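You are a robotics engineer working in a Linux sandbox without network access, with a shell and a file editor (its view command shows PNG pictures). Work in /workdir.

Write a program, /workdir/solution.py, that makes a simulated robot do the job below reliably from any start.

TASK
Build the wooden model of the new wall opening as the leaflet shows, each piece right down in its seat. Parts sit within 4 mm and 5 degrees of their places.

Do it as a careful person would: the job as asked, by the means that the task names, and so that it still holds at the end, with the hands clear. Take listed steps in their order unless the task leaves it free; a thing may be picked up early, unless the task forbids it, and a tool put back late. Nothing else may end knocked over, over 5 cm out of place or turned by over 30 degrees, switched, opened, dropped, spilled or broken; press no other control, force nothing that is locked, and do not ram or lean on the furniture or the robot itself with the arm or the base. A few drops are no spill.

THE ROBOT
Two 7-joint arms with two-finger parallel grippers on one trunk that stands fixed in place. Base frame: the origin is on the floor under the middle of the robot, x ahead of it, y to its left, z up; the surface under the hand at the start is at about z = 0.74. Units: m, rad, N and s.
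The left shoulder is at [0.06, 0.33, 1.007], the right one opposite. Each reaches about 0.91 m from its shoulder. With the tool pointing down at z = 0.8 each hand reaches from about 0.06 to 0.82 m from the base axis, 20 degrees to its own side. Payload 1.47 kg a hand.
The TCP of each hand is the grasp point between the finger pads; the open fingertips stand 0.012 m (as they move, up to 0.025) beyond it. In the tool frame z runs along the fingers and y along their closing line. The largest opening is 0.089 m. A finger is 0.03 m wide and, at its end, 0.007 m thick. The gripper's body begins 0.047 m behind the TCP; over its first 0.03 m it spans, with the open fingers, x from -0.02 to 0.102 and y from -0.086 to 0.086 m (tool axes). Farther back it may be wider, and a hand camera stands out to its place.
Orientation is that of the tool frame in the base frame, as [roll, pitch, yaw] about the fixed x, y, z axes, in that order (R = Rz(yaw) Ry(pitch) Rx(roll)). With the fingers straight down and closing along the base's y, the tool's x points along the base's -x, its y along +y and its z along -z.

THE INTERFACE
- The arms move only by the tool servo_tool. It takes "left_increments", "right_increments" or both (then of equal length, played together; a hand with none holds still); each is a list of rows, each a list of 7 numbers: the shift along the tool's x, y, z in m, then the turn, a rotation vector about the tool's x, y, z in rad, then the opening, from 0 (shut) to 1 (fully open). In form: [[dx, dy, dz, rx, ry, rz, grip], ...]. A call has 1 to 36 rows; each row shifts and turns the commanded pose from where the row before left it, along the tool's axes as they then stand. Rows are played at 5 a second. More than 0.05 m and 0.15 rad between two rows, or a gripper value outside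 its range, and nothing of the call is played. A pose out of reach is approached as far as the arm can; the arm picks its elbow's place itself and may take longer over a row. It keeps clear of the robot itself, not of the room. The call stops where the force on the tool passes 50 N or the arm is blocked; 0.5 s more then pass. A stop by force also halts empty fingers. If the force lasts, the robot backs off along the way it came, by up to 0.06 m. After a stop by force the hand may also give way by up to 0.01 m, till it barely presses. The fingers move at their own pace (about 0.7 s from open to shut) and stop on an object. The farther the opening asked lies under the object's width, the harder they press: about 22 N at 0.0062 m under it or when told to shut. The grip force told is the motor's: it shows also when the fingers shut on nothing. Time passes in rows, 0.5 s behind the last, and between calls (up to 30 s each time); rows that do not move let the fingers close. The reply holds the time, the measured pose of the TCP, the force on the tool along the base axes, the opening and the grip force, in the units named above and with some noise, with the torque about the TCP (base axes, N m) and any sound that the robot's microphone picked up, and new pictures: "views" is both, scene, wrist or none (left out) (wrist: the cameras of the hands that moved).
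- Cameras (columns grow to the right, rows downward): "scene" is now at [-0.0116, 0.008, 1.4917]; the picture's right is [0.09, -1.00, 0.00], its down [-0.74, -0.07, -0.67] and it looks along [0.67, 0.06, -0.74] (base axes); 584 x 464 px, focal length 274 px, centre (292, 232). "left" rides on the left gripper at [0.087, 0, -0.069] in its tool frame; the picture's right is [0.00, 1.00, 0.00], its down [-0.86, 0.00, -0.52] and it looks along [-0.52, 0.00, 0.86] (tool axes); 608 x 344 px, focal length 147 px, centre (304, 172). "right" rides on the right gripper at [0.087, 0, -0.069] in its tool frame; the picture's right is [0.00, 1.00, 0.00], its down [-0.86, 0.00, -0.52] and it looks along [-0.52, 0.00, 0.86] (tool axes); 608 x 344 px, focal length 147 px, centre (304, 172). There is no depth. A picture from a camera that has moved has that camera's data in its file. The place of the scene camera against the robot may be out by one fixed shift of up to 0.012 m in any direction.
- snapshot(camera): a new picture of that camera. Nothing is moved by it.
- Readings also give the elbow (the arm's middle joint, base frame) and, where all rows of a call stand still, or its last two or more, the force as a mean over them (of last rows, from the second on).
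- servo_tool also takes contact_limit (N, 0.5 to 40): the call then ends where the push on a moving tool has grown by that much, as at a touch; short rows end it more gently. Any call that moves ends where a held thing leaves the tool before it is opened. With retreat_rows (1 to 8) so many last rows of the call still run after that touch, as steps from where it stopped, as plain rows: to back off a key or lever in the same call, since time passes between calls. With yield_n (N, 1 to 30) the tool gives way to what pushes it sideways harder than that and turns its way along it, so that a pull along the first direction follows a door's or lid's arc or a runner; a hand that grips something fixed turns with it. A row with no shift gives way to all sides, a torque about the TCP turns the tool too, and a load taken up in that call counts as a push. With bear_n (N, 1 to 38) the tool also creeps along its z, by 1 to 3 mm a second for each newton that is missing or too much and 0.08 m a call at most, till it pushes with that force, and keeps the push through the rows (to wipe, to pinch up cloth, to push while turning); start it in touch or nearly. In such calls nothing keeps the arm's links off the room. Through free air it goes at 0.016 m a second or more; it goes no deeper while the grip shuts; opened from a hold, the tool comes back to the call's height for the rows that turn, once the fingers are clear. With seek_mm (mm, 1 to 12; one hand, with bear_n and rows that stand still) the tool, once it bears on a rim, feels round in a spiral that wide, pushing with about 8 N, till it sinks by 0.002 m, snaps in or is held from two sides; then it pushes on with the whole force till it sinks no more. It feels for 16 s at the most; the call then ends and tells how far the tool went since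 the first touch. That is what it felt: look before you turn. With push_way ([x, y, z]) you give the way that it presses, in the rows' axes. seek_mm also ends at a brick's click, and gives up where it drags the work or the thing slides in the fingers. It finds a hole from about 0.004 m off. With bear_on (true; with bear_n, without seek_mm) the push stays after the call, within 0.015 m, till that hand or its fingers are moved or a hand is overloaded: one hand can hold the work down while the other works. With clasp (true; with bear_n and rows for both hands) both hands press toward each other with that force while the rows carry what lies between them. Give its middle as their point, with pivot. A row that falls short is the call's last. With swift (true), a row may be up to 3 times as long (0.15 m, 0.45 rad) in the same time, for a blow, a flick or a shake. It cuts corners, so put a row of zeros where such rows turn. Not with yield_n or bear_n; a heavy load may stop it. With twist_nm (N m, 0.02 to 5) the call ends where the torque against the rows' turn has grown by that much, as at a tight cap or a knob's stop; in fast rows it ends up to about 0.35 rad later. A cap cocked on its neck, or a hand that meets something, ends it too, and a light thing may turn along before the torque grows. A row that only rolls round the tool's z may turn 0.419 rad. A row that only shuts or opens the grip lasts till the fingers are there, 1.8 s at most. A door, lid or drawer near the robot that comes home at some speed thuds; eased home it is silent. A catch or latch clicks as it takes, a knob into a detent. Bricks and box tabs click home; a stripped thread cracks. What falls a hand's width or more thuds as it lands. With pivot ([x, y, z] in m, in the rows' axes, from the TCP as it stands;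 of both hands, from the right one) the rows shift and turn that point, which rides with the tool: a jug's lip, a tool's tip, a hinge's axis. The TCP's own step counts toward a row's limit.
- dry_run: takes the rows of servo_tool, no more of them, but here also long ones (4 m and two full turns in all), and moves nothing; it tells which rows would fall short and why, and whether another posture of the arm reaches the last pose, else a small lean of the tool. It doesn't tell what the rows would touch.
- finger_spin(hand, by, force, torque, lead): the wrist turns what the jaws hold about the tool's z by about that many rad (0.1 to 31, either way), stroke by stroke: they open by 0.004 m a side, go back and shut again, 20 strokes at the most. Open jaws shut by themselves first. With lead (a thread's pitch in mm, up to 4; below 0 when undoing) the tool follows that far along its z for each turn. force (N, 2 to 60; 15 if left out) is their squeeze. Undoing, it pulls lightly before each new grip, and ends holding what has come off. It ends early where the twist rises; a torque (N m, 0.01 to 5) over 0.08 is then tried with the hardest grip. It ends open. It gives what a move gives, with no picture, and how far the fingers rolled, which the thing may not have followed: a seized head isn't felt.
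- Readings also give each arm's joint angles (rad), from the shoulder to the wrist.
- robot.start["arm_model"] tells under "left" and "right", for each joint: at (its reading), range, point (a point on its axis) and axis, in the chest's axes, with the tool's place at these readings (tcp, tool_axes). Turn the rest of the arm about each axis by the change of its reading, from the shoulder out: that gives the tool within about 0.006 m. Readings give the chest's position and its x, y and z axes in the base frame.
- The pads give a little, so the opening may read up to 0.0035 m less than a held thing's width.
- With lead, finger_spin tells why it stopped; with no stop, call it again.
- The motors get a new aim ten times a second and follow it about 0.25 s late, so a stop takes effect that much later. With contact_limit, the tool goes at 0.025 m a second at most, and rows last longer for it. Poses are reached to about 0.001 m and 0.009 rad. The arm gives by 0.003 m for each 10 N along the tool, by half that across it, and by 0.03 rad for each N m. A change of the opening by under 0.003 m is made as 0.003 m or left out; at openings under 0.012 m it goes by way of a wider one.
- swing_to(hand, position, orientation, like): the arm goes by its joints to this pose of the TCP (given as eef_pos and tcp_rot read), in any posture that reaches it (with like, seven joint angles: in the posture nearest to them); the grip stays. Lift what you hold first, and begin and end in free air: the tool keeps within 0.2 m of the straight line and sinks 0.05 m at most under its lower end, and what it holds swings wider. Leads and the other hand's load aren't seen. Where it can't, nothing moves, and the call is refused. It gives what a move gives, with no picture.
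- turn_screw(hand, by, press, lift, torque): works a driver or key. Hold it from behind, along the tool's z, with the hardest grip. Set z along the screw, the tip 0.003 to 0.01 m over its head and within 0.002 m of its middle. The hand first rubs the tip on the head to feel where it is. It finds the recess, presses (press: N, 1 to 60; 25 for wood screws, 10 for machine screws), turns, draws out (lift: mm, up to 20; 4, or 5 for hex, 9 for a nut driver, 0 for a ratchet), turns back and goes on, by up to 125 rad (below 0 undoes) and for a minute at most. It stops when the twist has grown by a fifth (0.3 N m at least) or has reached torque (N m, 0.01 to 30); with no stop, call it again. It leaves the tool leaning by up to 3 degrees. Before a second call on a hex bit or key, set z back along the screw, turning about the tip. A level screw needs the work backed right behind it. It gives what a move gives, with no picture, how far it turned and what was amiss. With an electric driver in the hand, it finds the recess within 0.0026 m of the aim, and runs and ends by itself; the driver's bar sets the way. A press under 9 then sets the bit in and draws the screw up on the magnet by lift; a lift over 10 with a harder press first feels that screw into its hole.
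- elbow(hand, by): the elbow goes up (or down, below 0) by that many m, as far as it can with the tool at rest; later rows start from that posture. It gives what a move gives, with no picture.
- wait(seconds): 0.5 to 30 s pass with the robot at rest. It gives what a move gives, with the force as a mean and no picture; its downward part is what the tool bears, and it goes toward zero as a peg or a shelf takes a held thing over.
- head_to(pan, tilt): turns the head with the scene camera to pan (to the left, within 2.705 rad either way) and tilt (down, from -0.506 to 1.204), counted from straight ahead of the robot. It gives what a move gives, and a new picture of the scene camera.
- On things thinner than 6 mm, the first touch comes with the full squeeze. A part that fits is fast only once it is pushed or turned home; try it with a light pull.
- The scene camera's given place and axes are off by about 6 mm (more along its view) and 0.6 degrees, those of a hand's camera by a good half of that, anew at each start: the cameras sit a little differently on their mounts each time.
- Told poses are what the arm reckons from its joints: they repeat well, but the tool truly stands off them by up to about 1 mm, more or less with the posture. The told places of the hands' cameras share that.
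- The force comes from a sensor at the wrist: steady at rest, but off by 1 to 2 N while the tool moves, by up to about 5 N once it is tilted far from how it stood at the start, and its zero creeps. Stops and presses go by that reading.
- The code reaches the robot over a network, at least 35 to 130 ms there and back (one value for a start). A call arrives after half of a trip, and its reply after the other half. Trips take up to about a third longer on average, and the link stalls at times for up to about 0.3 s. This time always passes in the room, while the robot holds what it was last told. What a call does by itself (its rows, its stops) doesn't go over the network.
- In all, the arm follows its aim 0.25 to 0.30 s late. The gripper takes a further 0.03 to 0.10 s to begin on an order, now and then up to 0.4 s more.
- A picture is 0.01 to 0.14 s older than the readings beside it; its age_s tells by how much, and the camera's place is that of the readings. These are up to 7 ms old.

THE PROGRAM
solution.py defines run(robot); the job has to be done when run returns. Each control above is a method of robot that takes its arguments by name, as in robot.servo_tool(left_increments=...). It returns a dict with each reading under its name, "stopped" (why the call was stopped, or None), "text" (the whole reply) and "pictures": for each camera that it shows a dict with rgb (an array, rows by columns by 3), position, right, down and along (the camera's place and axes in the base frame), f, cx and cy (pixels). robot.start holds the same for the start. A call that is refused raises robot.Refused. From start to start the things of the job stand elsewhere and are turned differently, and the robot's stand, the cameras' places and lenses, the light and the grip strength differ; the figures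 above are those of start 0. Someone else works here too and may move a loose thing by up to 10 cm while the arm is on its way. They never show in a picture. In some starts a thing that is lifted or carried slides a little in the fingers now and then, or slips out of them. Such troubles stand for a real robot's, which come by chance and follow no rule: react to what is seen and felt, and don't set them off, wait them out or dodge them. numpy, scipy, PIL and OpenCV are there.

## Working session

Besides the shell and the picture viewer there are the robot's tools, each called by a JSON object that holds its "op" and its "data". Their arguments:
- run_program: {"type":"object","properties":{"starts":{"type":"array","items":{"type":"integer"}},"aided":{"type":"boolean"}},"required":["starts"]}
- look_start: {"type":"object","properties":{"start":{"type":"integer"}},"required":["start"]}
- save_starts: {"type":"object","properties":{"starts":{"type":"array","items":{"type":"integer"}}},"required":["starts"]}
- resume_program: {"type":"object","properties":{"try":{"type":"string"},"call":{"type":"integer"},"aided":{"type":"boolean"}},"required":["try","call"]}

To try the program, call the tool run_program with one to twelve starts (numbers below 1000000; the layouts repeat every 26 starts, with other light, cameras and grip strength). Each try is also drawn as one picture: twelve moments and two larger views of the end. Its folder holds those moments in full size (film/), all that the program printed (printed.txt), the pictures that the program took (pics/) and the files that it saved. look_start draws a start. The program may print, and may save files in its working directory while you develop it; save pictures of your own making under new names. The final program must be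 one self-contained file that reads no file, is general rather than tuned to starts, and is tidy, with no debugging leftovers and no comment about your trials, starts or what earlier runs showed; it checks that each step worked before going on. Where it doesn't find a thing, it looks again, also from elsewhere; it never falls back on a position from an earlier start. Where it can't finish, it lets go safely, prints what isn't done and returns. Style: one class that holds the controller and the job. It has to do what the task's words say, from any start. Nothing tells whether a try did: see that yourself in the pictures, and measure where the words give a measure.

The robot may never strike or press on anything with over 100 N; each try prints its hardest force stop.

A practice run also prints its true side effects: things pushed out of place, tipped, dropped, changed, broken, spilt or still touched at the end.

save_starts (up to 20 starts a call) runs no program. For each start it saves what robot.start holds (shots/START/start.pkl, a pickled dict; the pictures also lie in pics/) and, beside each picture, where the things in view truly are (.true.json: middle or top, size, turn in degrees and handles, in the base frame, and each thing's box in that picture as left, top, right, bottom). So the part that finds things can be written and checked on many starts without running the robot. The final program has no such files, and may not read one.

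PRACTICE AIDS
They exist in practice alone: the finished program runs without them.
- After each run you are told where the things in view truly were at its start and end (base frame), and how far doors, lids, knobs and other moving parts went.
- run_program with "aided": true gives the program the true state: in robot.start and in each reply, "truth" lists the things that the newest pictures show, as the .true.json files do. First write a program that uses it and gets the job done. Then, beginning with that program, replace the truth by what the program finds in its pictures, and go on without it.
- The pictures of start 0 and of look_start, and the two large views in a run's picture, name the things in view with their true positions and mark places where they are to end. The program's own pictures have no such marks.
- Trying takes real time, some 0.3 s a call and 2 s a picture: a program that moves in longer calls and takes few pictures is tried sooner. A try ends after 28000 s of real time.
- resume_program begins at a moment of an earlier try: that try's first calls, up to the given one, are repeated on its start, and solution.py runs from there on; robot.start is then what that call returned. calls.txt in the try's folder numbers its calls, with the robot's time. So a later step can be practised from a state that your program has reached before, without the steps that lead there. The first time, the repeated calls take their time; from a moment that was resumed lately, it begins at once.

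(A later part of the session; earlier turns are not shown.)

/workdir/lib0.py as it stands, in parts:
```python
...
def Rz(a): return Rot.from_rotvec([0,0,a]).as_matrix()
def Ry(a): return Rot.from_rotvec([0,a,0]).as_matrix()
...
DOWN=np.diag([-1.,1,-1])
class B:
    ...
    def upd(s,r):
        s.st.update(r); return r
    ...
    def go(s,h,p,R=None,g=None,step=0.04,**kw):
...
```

View /workdir/v/a.png

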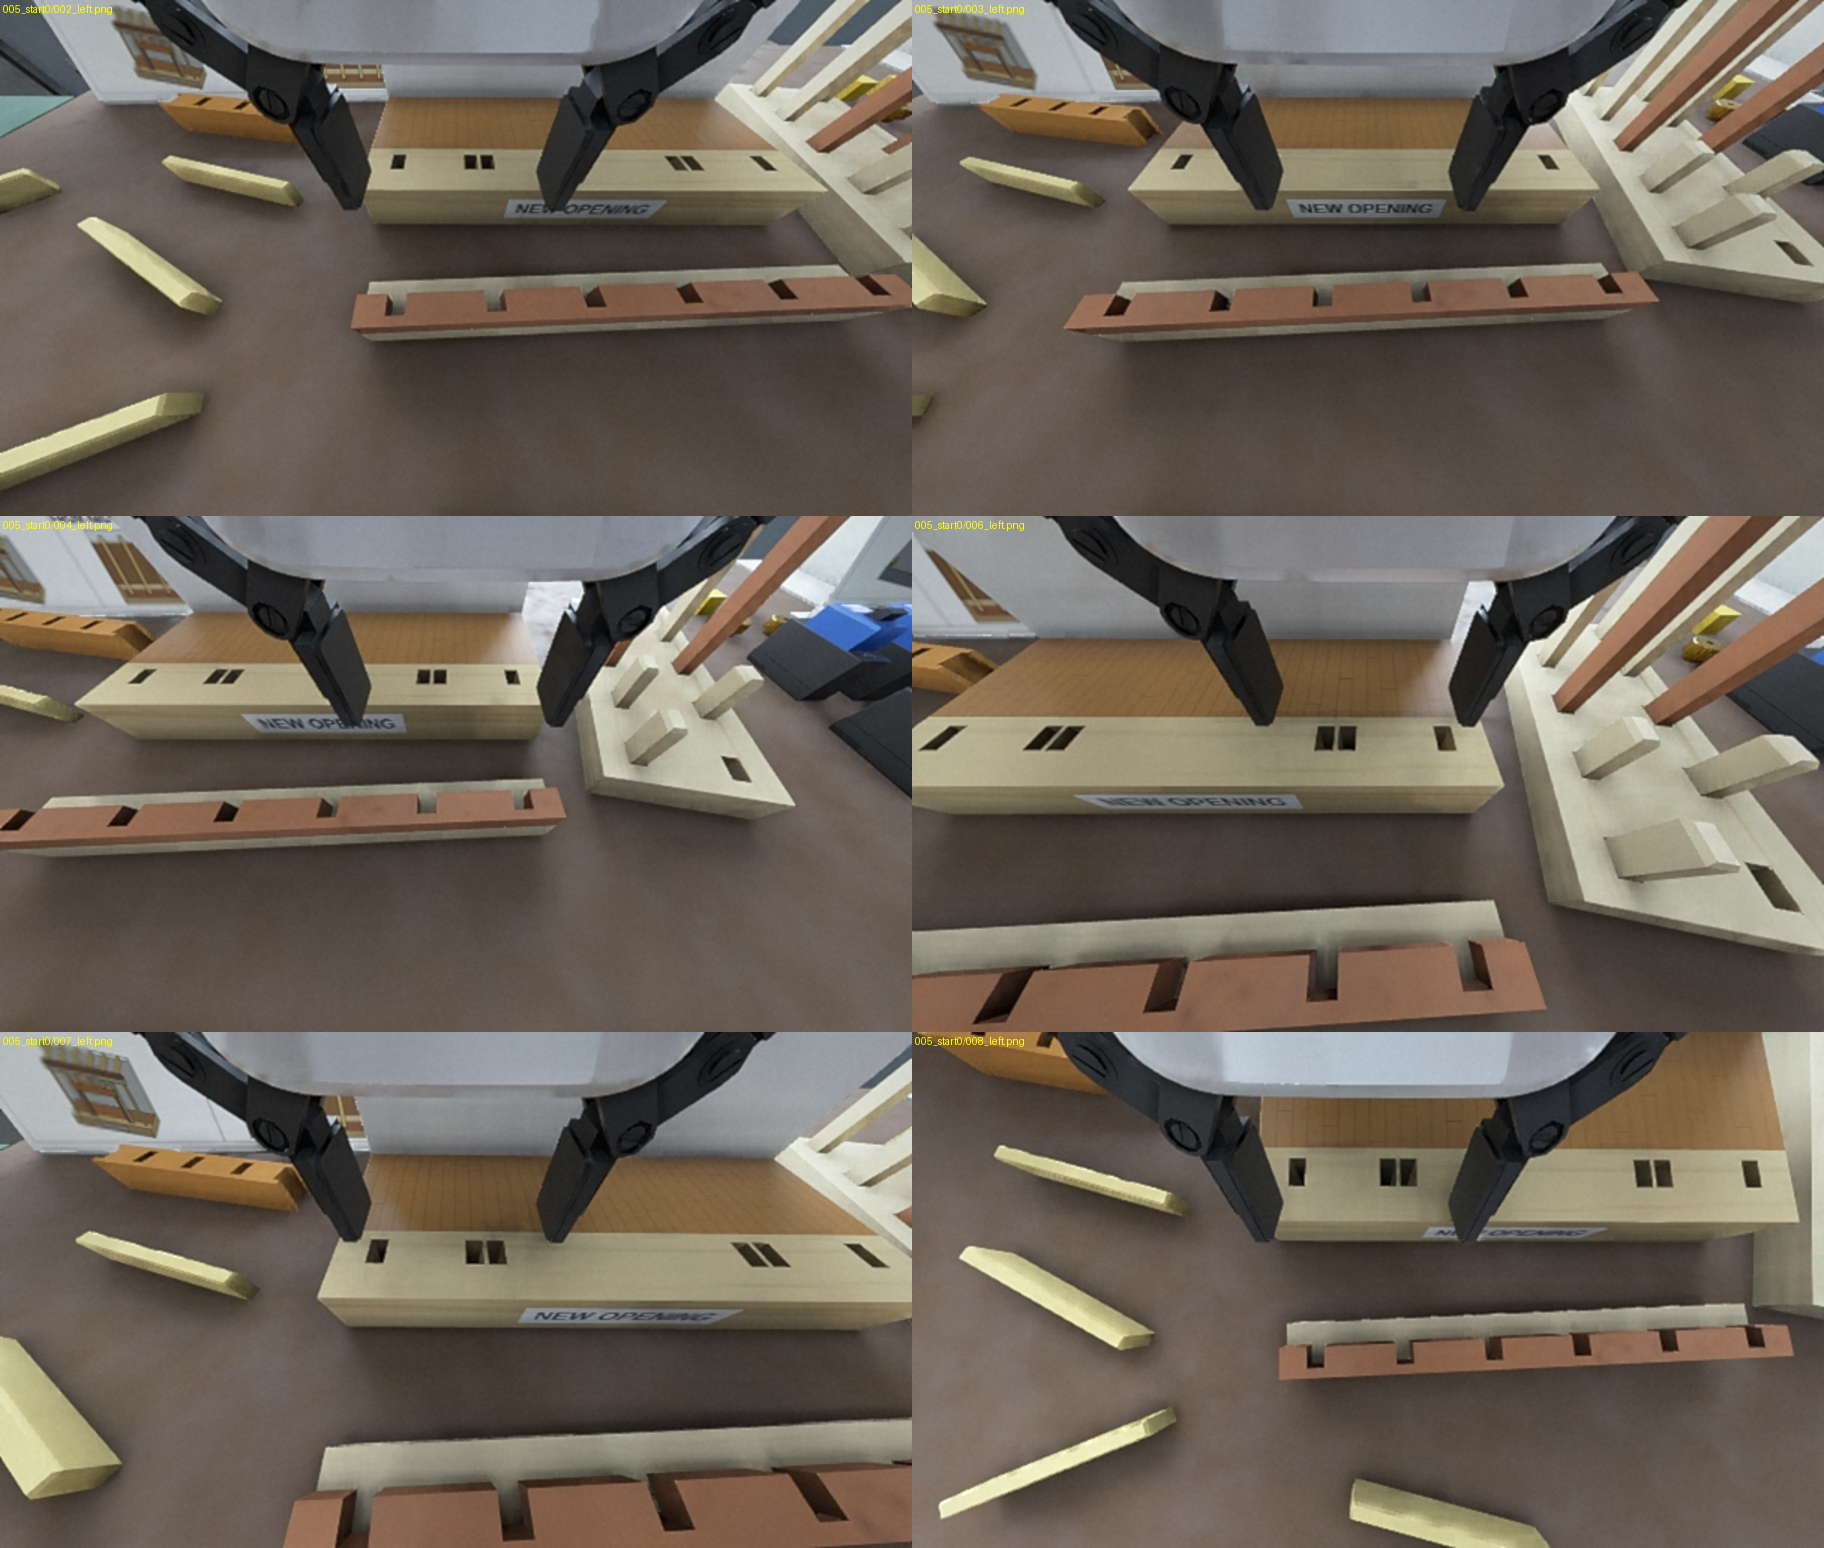

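View /workdir/v/b.png

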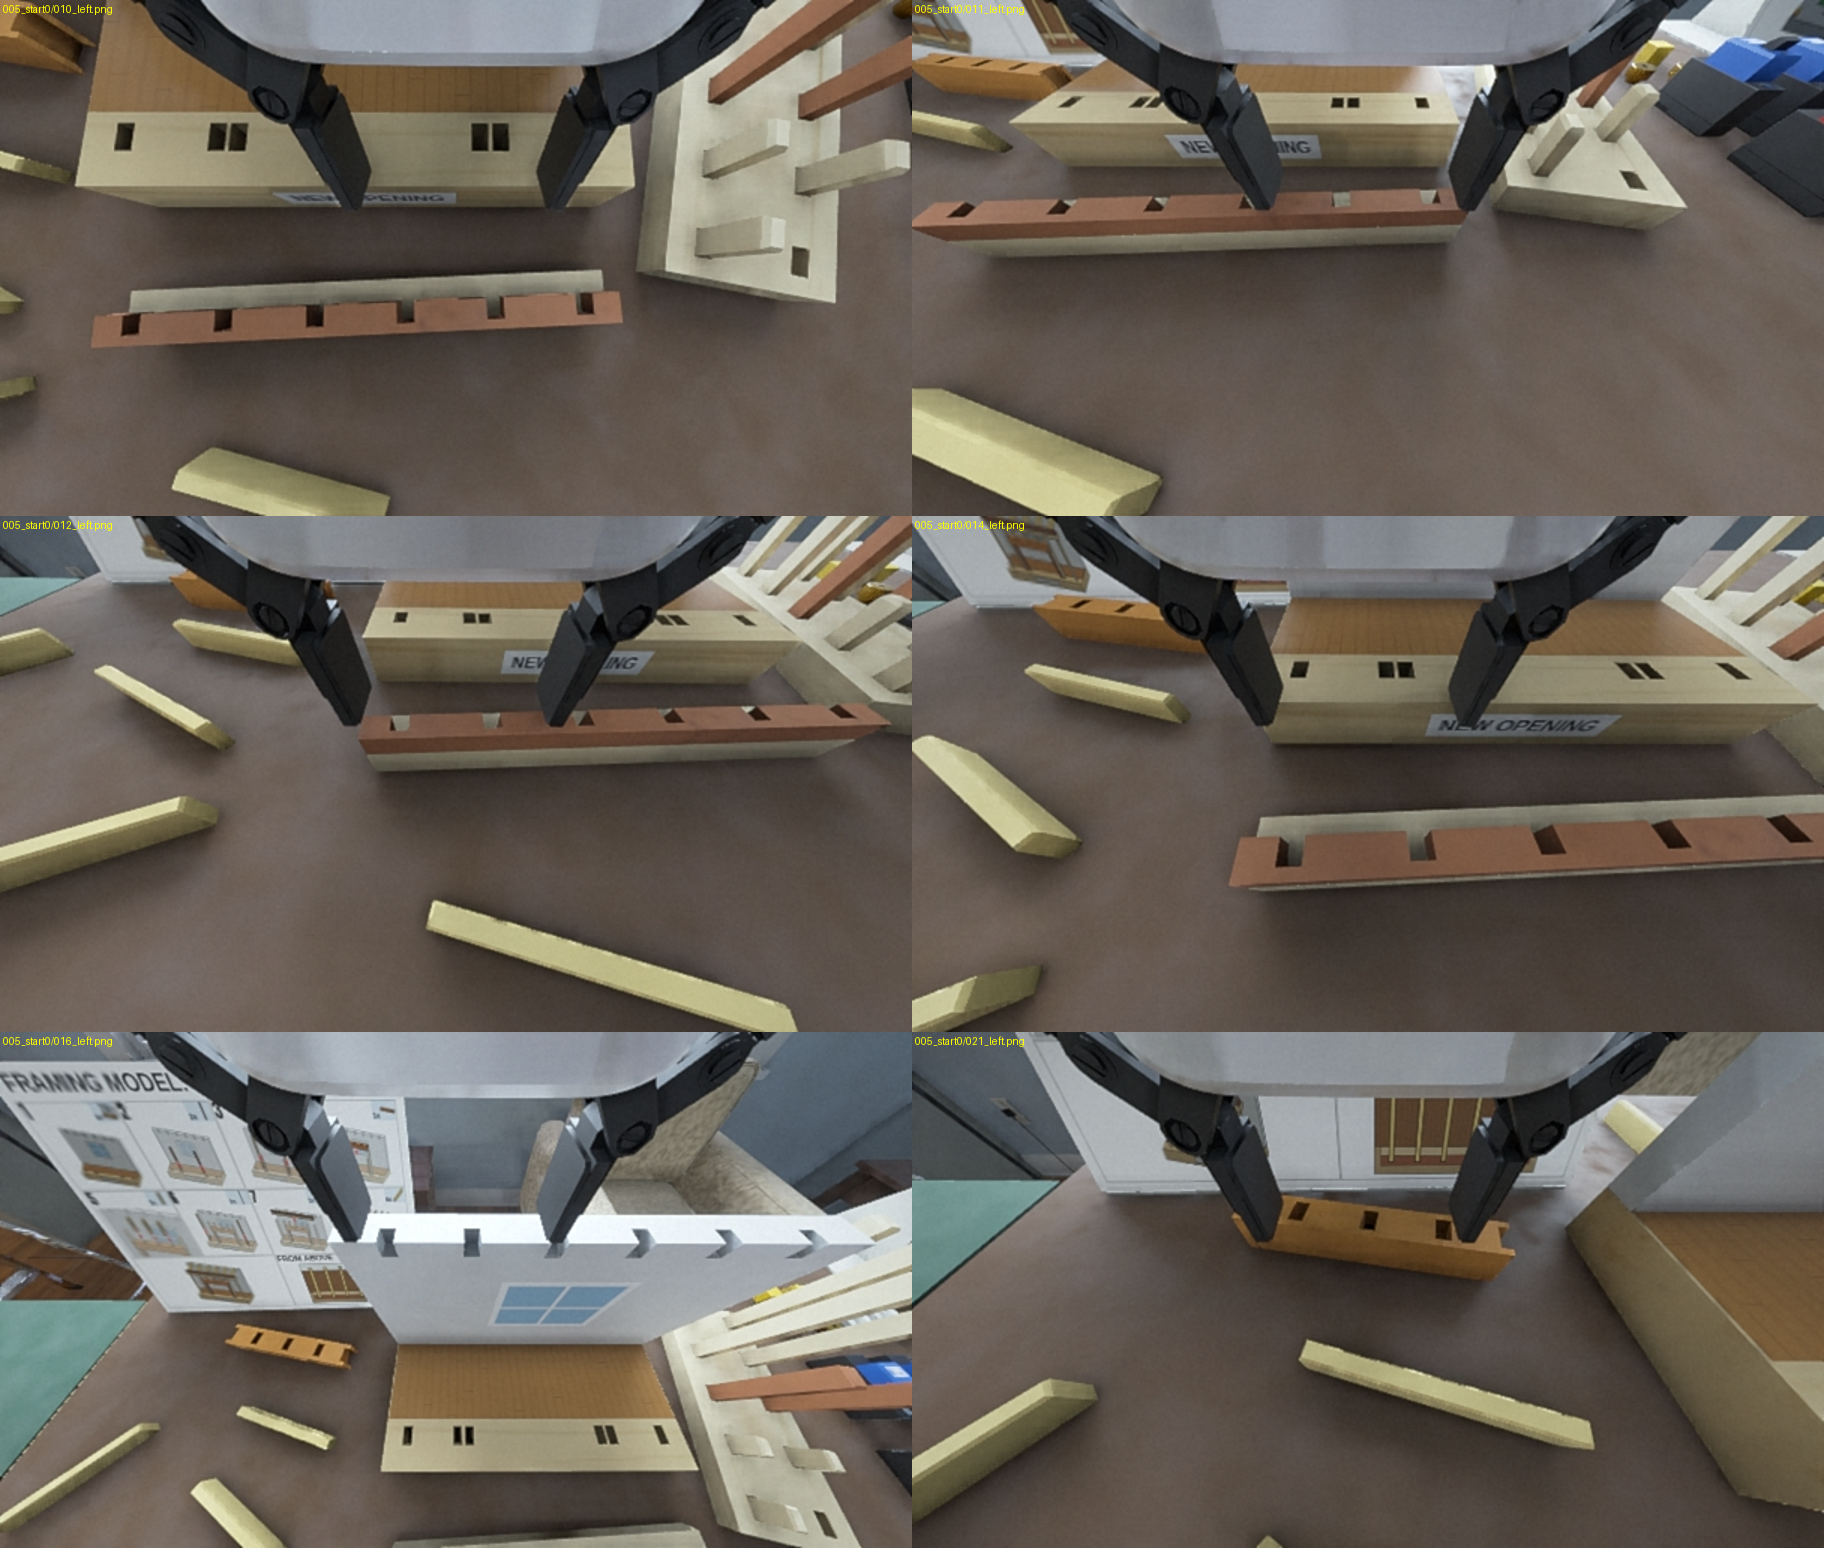

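View /workdir/v/c.png

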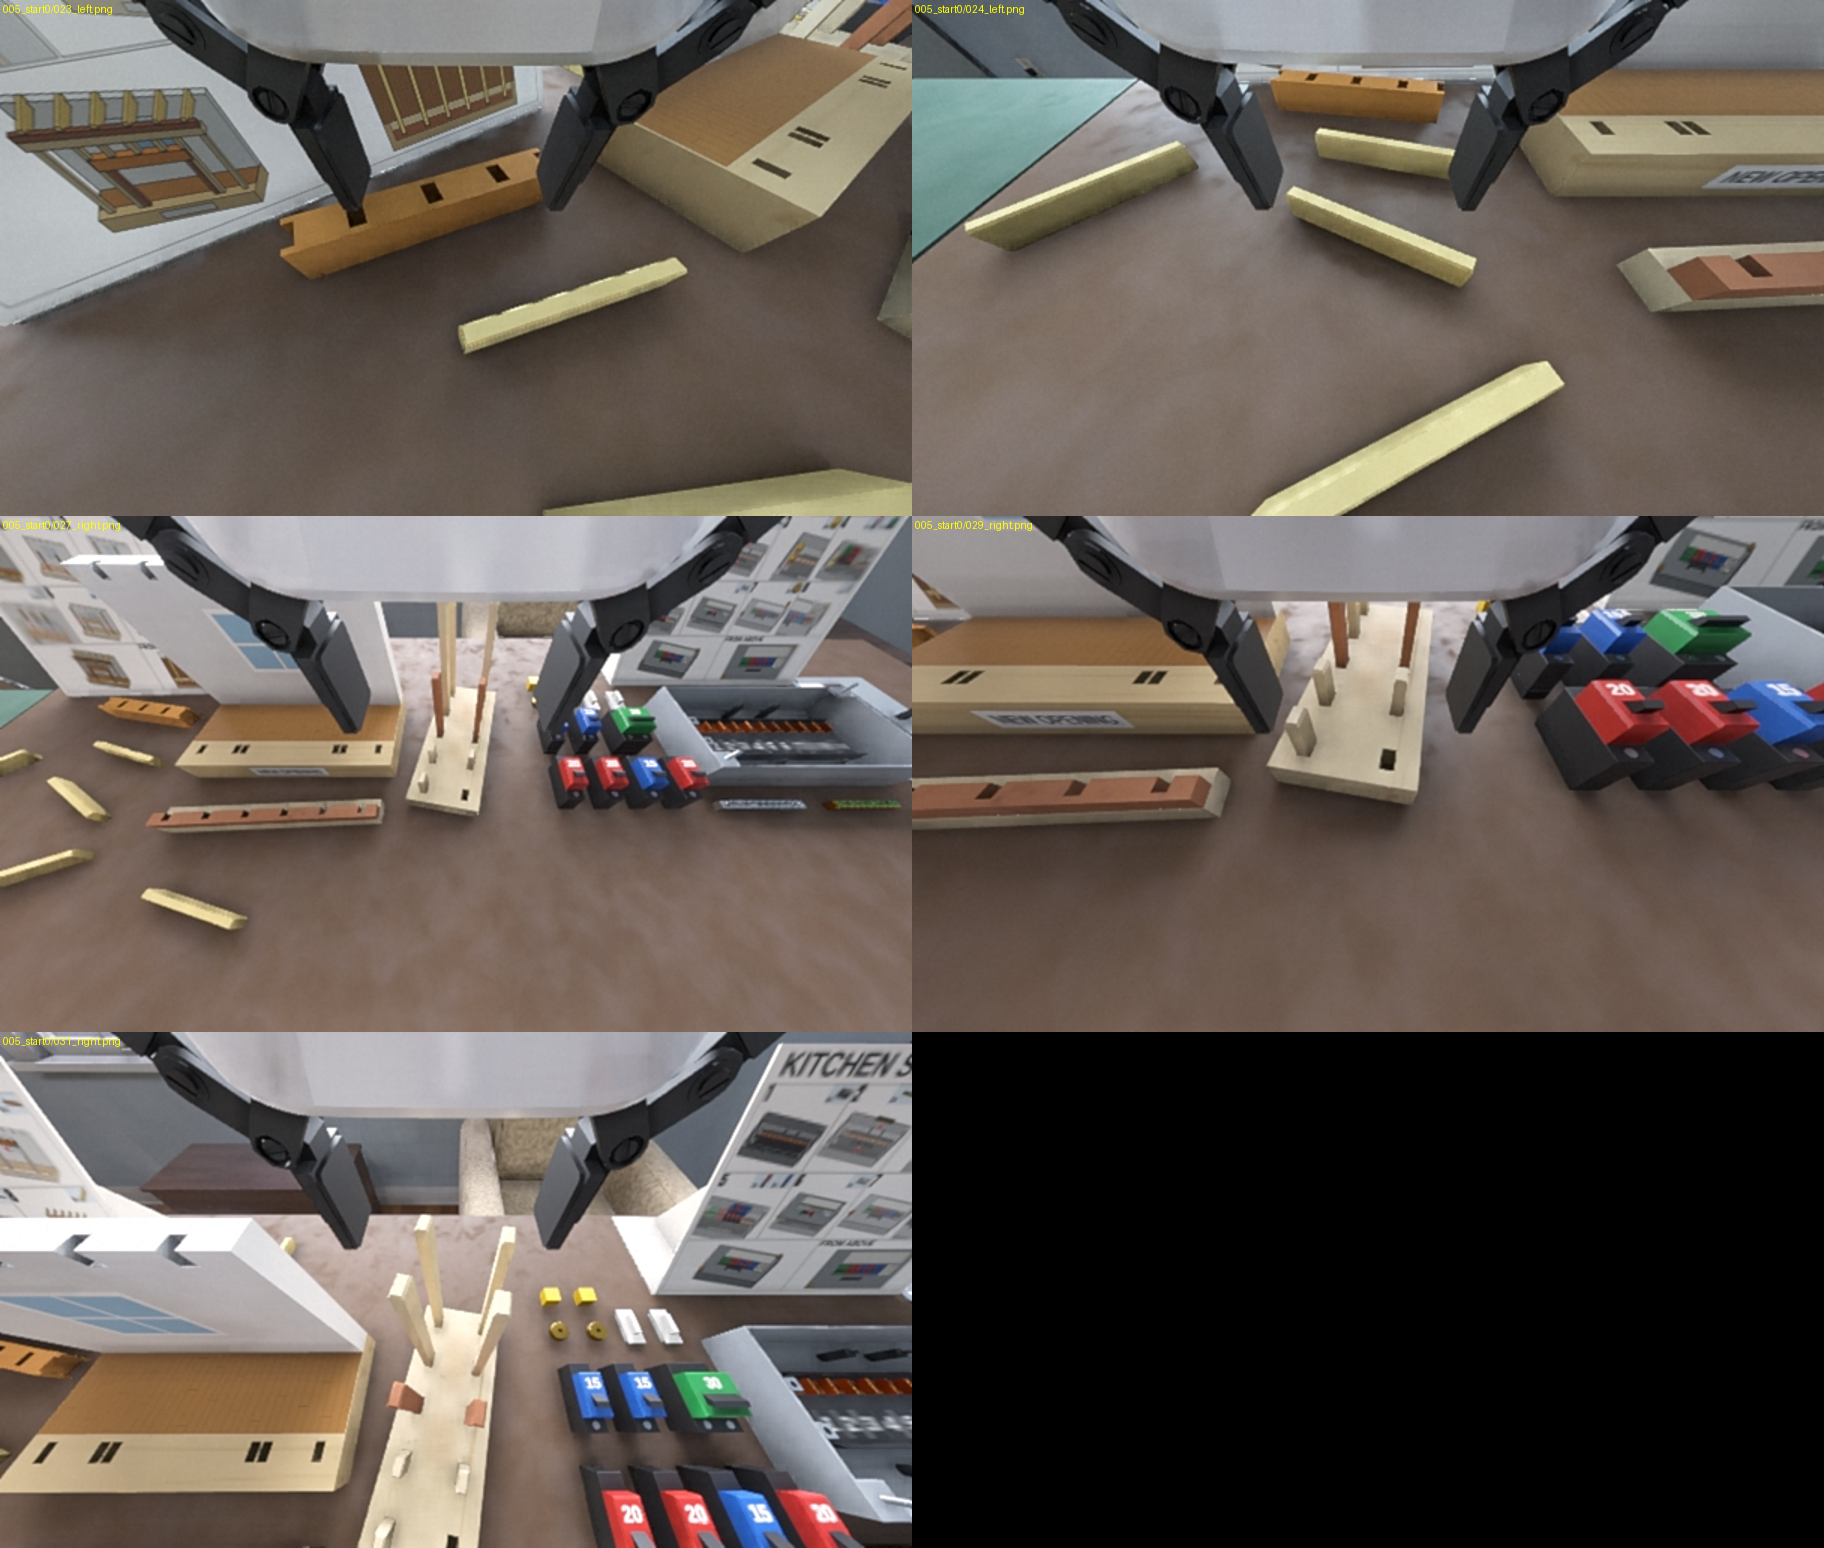

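```bash
cd /workdir; cat > kin0.py <<'E'
import pickle,numpy as np
from lib0 import *
d=pickle.load(open('/workdir/shots/0/start.pkl','rb'))
class Arm:
    def __init__(s,m,chest):
        s.at=np.array(m['at']);s.pt=np.array(m['point'])+chest;s.ax=np.array(m['axis']);s.ax/=np.linalg.norm(s.ax,axis=1)[:,None]
        s.tcp=np.array(m['tcp'])+chest;s.R=np.array(m['tool_axes']).T;s.rng=np.array(m['range'])
    def fk(s,q):
        R=np.eye(3);t=np.zeros(3);P=[];A=[]
        for i in range(7):
            P.append(R@s.pt[i]+t);A.append(R@s.ax[i])
            Q=Rot.from_rotvec(s.ax[i]*(q[i]-s.at[i])).as_matrix()
            t=t+R@(s.pt[i]-Q@s.pt[i]);R=R@Q
        return R@s.tcp+t,R@s.R,np.array(P),np.array(A)
if __name__=='__main__':
    np.set_printoptions(precision=4,suppress=True)
    for i in (0,1,5):
      d=pickle.load(open(f'/workdir/shots/{i}/start.pkl','rb'))
      for h in('left','right'):
        a=Arm(d['arm_model'][h],np.array(d['chest position']))
        print(i,h,*a.fk(np.zeros(7)),sep='\n') if i==0 else print(a.fk(np.zeros(7))[0])
    for i in range(26):
      d=pickle.load(open(f'/workdir/shots/{i}/start.pkl','rb'))
      print(i,d['left_eef_pos'],d['left_joint angles'],d['right_eef_pos'],d['right_joint angles'],d['chest position'][2],d['pictures']['left']['f'],d['pictures']['right']['f'],d['pictures']['scene']['f'],d['pictures']['left']['rgb'].shape)
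E
python3 kin0.py
```

```text
0
left
[-0.0407  0.33    1.8894]
[[-1.      0.     -0.0001]
 [-0.     -1.      0.0001]
 [-0.0001  0.0001  1.    ]]
[[ 0.0603  0.33    1.0071]
 [ 0.0603  0.33    1.0071]
 [ 0.0603  0.33    1.3001]
 [ 0.1128  0.33    1.3001]
 [ 0.0352  0.33    1.6426]
 [ 0.0352  0.33    1.6426]
 [-0.0407  0.3299  1.7396]]
[[ 0.      0.     -1.    ]
 [-0.0001  1.      0.    ]
 [ 0.     -0.     -1.    ]
 [-0.0001  1.     -0.    ]
 [ 0.0001  0.     -1.    ]
 [-0.      1.     -0.    ]
 [ 0.0001 -0.0001 -1.    ]]
0
right
[-0.0407 -0.3301  1.8894]
[[-1.     -0.0001 -0.    ]
 [ 0.0001 -1.      0.0001]
 [-0.      0.0001  1.    ]]
[[ 0.0603 -0.33    1.0071]
 [ 0.0603 -0.33    1.0071]
 [ 0.0603 -0.33    1.3001]
 [ 0.1128 -0.33    1.3   ]
 [ 0.0353 -0.3299  1.6425]
 [ 0.0353 -0.3299  1.6425]
 [-0.0407 -0.33    1.7396]]
[[ 0.      0.      1.    ]
 [-0.0001  1.      0.    ]
 [-0.      0.      1.    ]
 [-0.      1.     -0.    ]
 [ 0.      0.0001  1.    ]
 [ 0.      1.     -0.0001]
 [-0.      0.0001  1.    ]]
[-0.041   0.3302  1.8893]
[-0.041  -0.3299  1.8893]
[-0.041   0.33    1.8892]
[-0.041  -0.3299  1.8892]
0 [0.4253, 0.1823, 1.0496] [0.684, -0.3, -0.258, 2.1, -0.077, 1.333, -2.686] [0.3381, -0.6183, 1.1114] [-0.96, -0.255, 0.131, 1.89, 0.033, 1.504, 2.307] 1.0071 146.8 146.8 273.9 (344, 608, 3)
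1 [0.3821, 0.0857, 1.0946] [0.663, -0.248, -0.012, 1.934, -0.003, 1.456, -2.489] [0.4067, -0.276, 1.0562] [1.477, -0.874, -0.871, 2.155, -0.628, 1.628, -2.358] 1.007 146.8 146.8 293.5 (344, 608, 3)
2 [0.3713, 0.1241, 1.0768] [1.007, -0.384, -0.342, 2.082, -0.127, 1.424, -2.435] [0.3302, -0.6257, 1.1067] [-0.78, -0.255, -0.044, 1.906, -0.01, 1.491, 2.32] 1.0071 146.8 146.8 238.4 (344, 608, 3)
3 [0.4856, 0.0957, 1.1307] [0.25, 0.056, 0.267, 1.506, -0.016, 1.581, -2.625] [0.3096, -0.6433, 1.067] [-0.45, -0.29, -0.386, 2.026, -0.108, 1.386, 2.342] 1.0072 146.8 146.8 252.4 (344, 608, 3)
4 [0.3667, 0.1376, 1.1378] [1.1, -0.403, -0.405, 1.908, -0.155, 1.607, -2.421] [0.4264, -0.1801, 1.055] [1.459, -0.482, -0.859, 2.063, -0.363, 1.419, -2.424] 1.007 146.8 146.8 220.8 (344, 608, 3)
5 [0.377, 0.1047, 1.1342] [0.88, -0.284, -0.213, 1.847, -0.059, 1.573, -2.466] [0.3138, -0.6402, 1.0569] [-0.84, -0.267, -0.04, 2.059, -0.01, 1.349, 2.265] 1.0069 146.8 146.8 223.7 (344, 608, 3)
6 [0.3665, 0.1384, 1.0893] [1.229, -0.466, -0.515, 2.068, -0.222, 1.489, -2.36] [0.3354, -0.621, 1.112] [-0.778, -0.253, -0.03, 1.888, -0.007, 1.506, 2.334] 1.007 146.8 146.8 220.9 (344, 608, 3)
7 [0.4343, 0.1589, 1.0719] [1.422, -0.365, -0.827, 1.972, -0.269, 1.429, -2.473] [0.3184, -0.6362, 1.1149] [-0.812, -0.251, -0.049, 1.88, -0.012, 1.513, 2.283] 1.007 146.8 146.8 228.0 (344, 608, 3)
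8 [0.3779, 0.1042, 1.1181] [0.682, -0.284, -0.052, 1.899, -0.014, 1.525, -2.508] [0.4255, -0.2776, 1.144] [1.515, -0.698, -0.857, 1.831, -0.52, 1.782, -2.47] 1.007 146.8 146.8 279.1 (344, 608, 3)
9 [0.3815, 0.0894, 1.0569] [0.663, -0.264, -0.019, 2.058, -0.005, 1.349, -2.494] [0.3779, -0.2666, 1.0767] [1.276, -0.791, -0.707, 2.182, -0.48, 1.609, -2.428] 1.0069 146.8 146.8 284.2 (344, 608, 3)
10 [0.3713, 0.1242, 1.0843] [1.112, -0.396, -0.422, 2.056, -0.159, 1.452, -2.403] [0.3491, -0.6072, 1.0738] [-0.766, -0.265, 0.0, 2.011, 0.0, 1.396, 2.377] 1.007 146.8 146.8 285.5 (344, 608, 3)
11 [0.3713, 0.1237, 1.1105] [0.923, -0.358, -0.269, 1.972, -0.093, 1.517, -2.463] [0.3254, -0.2178, 1.1429] [1.117, -0.691, -0.424, 2.056, -0.269, 1.726, -2.403] 1.007 146.8 146.8 234.7 (344, 608, 3)
12 [0.3806, 0.0925, 1.0849] [0.67, -0.267, -0.028, 1.979, -0.007, 1.429, -2.496] [0.3169, -0.6373, 1.1217] [-0.705, -0.251, -0.143, 1.857, -0.035, 1.531, 2.299] 1.0071 146.8 146.8 221.6 (344, 608, 3)
13 [0.371, 0.1248, 1.086] [0.93, -0.374, -0.279, 2.054, -0.101, 1.447, -2.459] [0.3932, -0.2439, 1.0892] [1.33, -0.695, -0.731, 2.096, -0.443, 1.597, -2.429] 1.007 146.8 146.8 283.5 (344, 608, 3)
14 [0.3652, 0.1417, 1.119] [0.955, -0.408, -0.305, 1.983, -0.119, 1.553, -2.464] [0.426, -0.2635, 1.1071] [1.583, -0.778, -0.892, 1.946, -0.586, 1.723, -2.381] 1.0071 146.8 146.8 268.9 (344, 608, 3)
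15 [0.361, 0.1522, 1.1] [0.979, -0.461, -0.335, 2.072, -0.148, 1.508, -2.456] [0.4431, -0.676, 1.0287] [-0.408, 0.136, -0.351, 1.709, 0.049, 1.306, 2.372] 1.0071 146.8 146.8 297.5 (344, 608, 3)
16 [0.3486, 0.1779, 1.1155] [1.114, -0.567, -0.433, 2.073, -0.227, 1.59, -2.405] [0.3552, -0.6005, 1.0502] [-0.663, -0.267, -0.07, 2.079, -0.019, 1.33, 2.416] 1.0072 146.8 146.8 242.0 (344, 608, 3)
17 [0.3514, 0.1719, 1.1309] [1.164, -0.545, -0.456, 2.007, -0.232, 1.628, -2.389] [0.3561, -0.5999, 1.0513] [-0.908, -0.271, 0.147, 2.075, 0.04, 1.333, 2.367] 1.0069 146.8 146.8 246.3 (344, 608, 3)
18 [0.3801, 0.0944, 1.0856] [0.873, -0.279, -0.202, 1.983, -0.056, 1.433, -2.454] [0.3067, -0.6458, 1.1455] [-0.874, -0.229, -0.03, 1.77, -0.007, 1.6, 2.239] 1.007 146.8 146.8 299.9 (344, 608, 3)
19 [0.3555, 0.164, 1.0898] [0.925, -0.497, -0.309, 2.131, -0.145, 1.489, -2.477] [0.3495, -0.6066, 1.074] [-0.927, -0.269, 0.141, 2.009, 0.038, 1.398, 2.344] 1.007 146.8 146.8 251.9 (344, 608, 3)
20 [0.3787, 0.1011, 1.0955] [0.679, -0.288, -0.047, 1.967, -0.012, 1.461, -2.505] [0.3176, -0.6367, 1.1526] [-0.705, -0.225, -0.14, 1.742, -0.031, 1.623, 2.299] 1.0071 146.8 146.8 220.9 (344, 608, 3)
21 [0.3722, 0.1219, 1.091] [0.923, -0.361, -0.271, 2.03, -0.096, 1.461, -2.461] [0.3121, -0.6411, 1.0926] [-0.838, -0.262, -0.045, 1.951, -0.012, 1.45, 2.262] 1.007 146.8 146.8 254.0 (344, 608, 3)
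22 [0.3811, 0.0901, 1.126] [0.857, -0.246, -0.18, 1.838, -0.045, 1.546, -2.461] [0.382, -0.2608, 1.1049] [1.309, -0.749, -0.698, 2.082, -0.456, 1.667, -2.431] 1.0071 146.8 146.8 239.5 (344, 608, 3)
23 [0.3675, 0.1353, 1.0805] [0.951, -0.41, -0.309, 2.094, -0.12, 1.44, -2.454] [0.4262, -0.1817, 1.0784] [1.447, -0.473, -0.833, 2.0, -0.346, 1.478, -2.436] 1.0071 146.8 146.8 278.8 (344, 608, 3)
24 [0.3524, 0.1717, 1.1264] [1.197, -0.552, -0.482, 2.018, -0.246, 1.623, -2.372] [0.381, -0.0907, 1.1513] [0.761, -0.223, -0.101, 1.745, -0.024, 1.621, -2.478] 1.0069 146.8 146.8 301.5 (344, 608, 3)
25 [0.3542, 0.1661, 1.1447] [1.121, -0.497, -0.424, 1.946, -0.197, 1.655, -2.416] [0.3568, -0.5992, 1.0574] [-0.703, -0.267, -0.03, 2.058, -0.009, 1.351, 2.412] 1.0069 146.8 146.8 261.5 (344, 608, 3)
```

```bash
cd /workdir; cat >> lib0.py <<'E'
def T(yaw,tilt=0): return Rz(math.radians(yaw))@Ry(-math.radians(tilt))@DOWN
def show(b,r,h):
    print('   q',r[h+'_joint angles'],'open',r[h+'_opening'],'ff',r[h+'_finger_force'],'F',r[h+'_wrist_force'],'T',r[h+'_torque'])
    for t in r.get('truth',{}).get('things',[]) if isinstance(r.get('truth'),dict) else r.get('truth',[]):
        if 'floor' in t['name']: print('   ',t)
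E
cat lib0.py > solution.py; cat >> solution.py <<'E'
def run(robot):
    b=B(robot)
    V=dict(views='both')
    h='right'
    b.go('left',[0.3,0.5,1.1],DOWN)
    b.go(h,[0.45,-0.2,1.08],T(-85))
    p=np.array([0.6835,-0.059,0.955])
    R=T(-85,-10)
    show(b,b.go(h,p+[0,-0.01,0.06],R,**V),h)
    show(b,b.go(h,p,R,**V),h)
    show(b,b.upd(robot.servo_tool(right_increments=[[0,0,0,0,0,0,0]]*3)),h); b.g[h]=0
    show(b,b.upd(robot.wait(seconds=1)),h)
    for dz in (0.003,0.006,0.01,0.03):
        show(b,b.go(h,p+[0,0,dz],R),h)
        r=b.upd(robot.wait(seconds=1));show(b,r,h)
    r=b.go(h,p+[-0.08,0,0.03],Rz(-0.6)@R,step=0.01,**V);show(b,r,h)
    print(r['text'])
    show(b,b.go(h,p+[-0.08,0,0.0],Rz(-0.6)@R,step=0.005),h)
    show(b,b.go(h,p+[-0.08,0,0.0],Rz(-0.6)@R,g=1),h)
    show(b,b.go(h,p+[-0.08,0,0.1],Rz(-0.6)@R,**V),h)
    r=robot.dry_run(right_increments=[[0.5,0,0,0,0,0,1]]);print(r)
E
```

```text
(no output)
```

{"op": "run_program", "data": {"starts": [9], "aided": true}}

```text
start 9: the program ran to its end; ended at 32 s after 19 calls; force stops 0; side effects: none; picture: runs/006_start9/film.png
truly, at the start (base frame, m): model floor and wall middle [0.614, -0.065, 0.859], turned -85.0 degrees; long model stud middle [0.73, -0.41, 0.849], turned -97.0 degrees; long model stud middle [0.737, -0.346, 0.849], turned -97.0 degrees; long model stud middle [0.674, -0.403, 0.849], turned -97.0 degrees; long model stud middle [0.682, -0.34, 0.849], turned -97.0 degrees; model jack stud middle [0.618, -0.396, 0.814], turned -97.0 degrees; model jack stud middle [0.626, -0.333, 0.814], turned -97.0 degrees; short model stud middle [0.563, -0.389, 0.771], turned -97.0 degrees; short model stud middle [0.571, -0.326, 0.771], turned -97.0 degrees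; short model stud middle [0.515, -0.319, 0.771], turned -97.0 degrees; model header middle [0.696, 0.265, 0.754], turned -94.0 degrees; model top plate middle [0.361, -0.005, 0.756], turned -99.0 degrees; model joist middle [0.67, 0.152, 0.751], turned 91.0 degrees; model joist middle [0.529, 0.245, 0.751], turned -97.0 degrees; model joist middle [0.585, 0.293, 0.751], turned -79.0 degrees; model joist middle [0.458, 0.2, 0.751], turned 84.0 degrees
truly, at the end (base frame, m): model floor and wall middle [0.544, -0.025, 0.859], turned -120.0 degrees; long model stud middle [0.73, -0.41, 0.849], turned -97.0 degrees; long model stud middle [0.737, -0.346, 0.849], turned -97.0 degrees; long model stud middle [0.674, -0.403, 0.849], turned -97.0 degrees; long model stud middle [0.682, -0.34, 0.849], turned -97.0 degrees; model jack stud middle [0.618, -0.396, 0.814], turned -97.0 degrees; model jack stud middle [0.626, -0.333, 0.814], turned -97.0 degrees; short model stud middle [0.563, -0.389, 0.771], turned -97.0 degrees; short model stud middle [0.571, -0.326, 0.771], turned -97.0 degrees; short model stud middle [0.515, -0.319, 0.771], turned -97.0 degrees; model header middle [0.696, 0.265, 0.754], turned -94.0 degrees; model top plate middle [0.361, -0.005, 0.756], turned -99.0 degrees; model joist middle [0.67, 0.152, 0.751], turned 91.0 degrees; model joist middle [0.785, -0.129, 0.751], turned 27.0 degrees; model joist middle [0.529, 0.245, 0.751], turned -97.0 degrees; model joist middle [0.585, 0.293, 0.751], turned -79.0 degrees
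uld fall short': 'row 1 (row 1: the arm is stretched; short by 0.402 m and 0.0 rad; no clear posture reaches the last pose from here)', 'truth': [{'name': 'model floor and wall', 'centre': [0.544, -0.025, 0.859], 'size': [0.34, 0.164, 0.238], 'yaw': -120.0, 'tilt': 0, 'foot_top_z': [0.74, 0.978]}, {'name': 'long model stud', 'centre': [0.73, -0.41, 0.849], 'size': [0.01, 0.018, 0.21], 'yaw': -97.0, 'tilt': 0, 'foot_top_z': [0.744, 0.954]}, {'name': 'long model stud', 'centre': [0.737, -0.346, 0.849], 'size': [0.01, 0.018, 0.21], 'yaw': -97.0, 'tilt': 0, 'foot_top_z': [0.744, 0.954]}, {'name': 'long model stud', 'centre': [0.674, -0.403, 0.849], 'size': [0.01, 0.018, 0.21], 'yaw': -97.0, 'tilt': 0, 'foot_top_z': [0.744, 0.954]}, {'name': 'long model stud', 'centre': [0.682, -0.34, 0.849], 'size': [0.01, 0.018, 0.21], 'yaw': -97.0, 'tilt': 0, 'foot_top_z': [0.744, 0.954]}, {'name': 'model jack stud', 'centre': [0.618, -0.396, 0.814], 'size': [0.01, 0.018, 0.14], 'yaw': -97.0, 'tilt': 0, 'foot_top_z': [0.744, 0.884]}, {'name': 'model jack stud', 'centre': [0.626, -0.333, 0.814], 'size': [0.01, 0.018, 0.14], 'yaw': -97.0, 'tilt': 0, 'foot_top_z': [0.744, 0.884]}, {'name': 'short model stud', 'centre': [0.563, -0.389, 0.771], 'size': [0.01, 0.018, 0.053], 'yaw': -97.0, 'tilt': 0, 'foot_top_z': [0.744, 0.797]}, {'name': 'short model stud', 'centre': [0.571, -0.326, 0.771], 'size': [0.01, 0.018, 0.053], 'yaw': -97.0, 'tilt': 0, 'foot_top_z': [0.744, 0.797]}, {'name': 'short model stud', 'centre': [0.515, -0.319, 0.771], 'size': [0.01, 0.018, 0.053], 'yaw': -97.0, 'tilt': 0, 'foot_top_z': [0.744, 0.797]}, {'name': 'model header', 'centre': [0.696, 0.265, 0.754], 'size': [0.179, 0.028, 0.028], 'yaw': -94.0, 'tilt': 0, 'foot_top_z': [0.74, 0.768]}, {'name': 'model top plate', 'centre':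 [0.361, -0.005, 0.756], 'size': [0.313, 0.032, 0.033], 'yaw': -99.0, 'tilt': 0, 'foot_top_z': [0.74, 0.773]}, {'name': 'model joist', 'centre': [0.67, 0.152, 0.751], 'size': [0.01, 0.128, 0.022], 'yaw': 91.0, 'tilt': 0, 'foot_top_z': [0.74, 0.762]}, {'name': 'model joist', 'centre': [0.785, -0.129, 0.751], 'size': [0.01, 0.128, 0.022], 'yaw': 27.0, 'tilt': 0, 'foot_top_z': [0.74, 0.762]}, {'name': 'model joist', 'centre': [0.529, 0.245, 0.751], 'size': [0.01, 0.128, 0.022], 'yaw': -97.0, 'tilt': 0, 'foot_top_z': [0.74, 0.762]}, {'name': 'model joist', 'centre': [0.585, 0.293, 0.751], 'size': [0.01, 0.128, 0.022], 'yaw': -79.0, 'tilt': 0, 'foot_top_z': [0.74, 0.762]}], 'pictures': {}}
```

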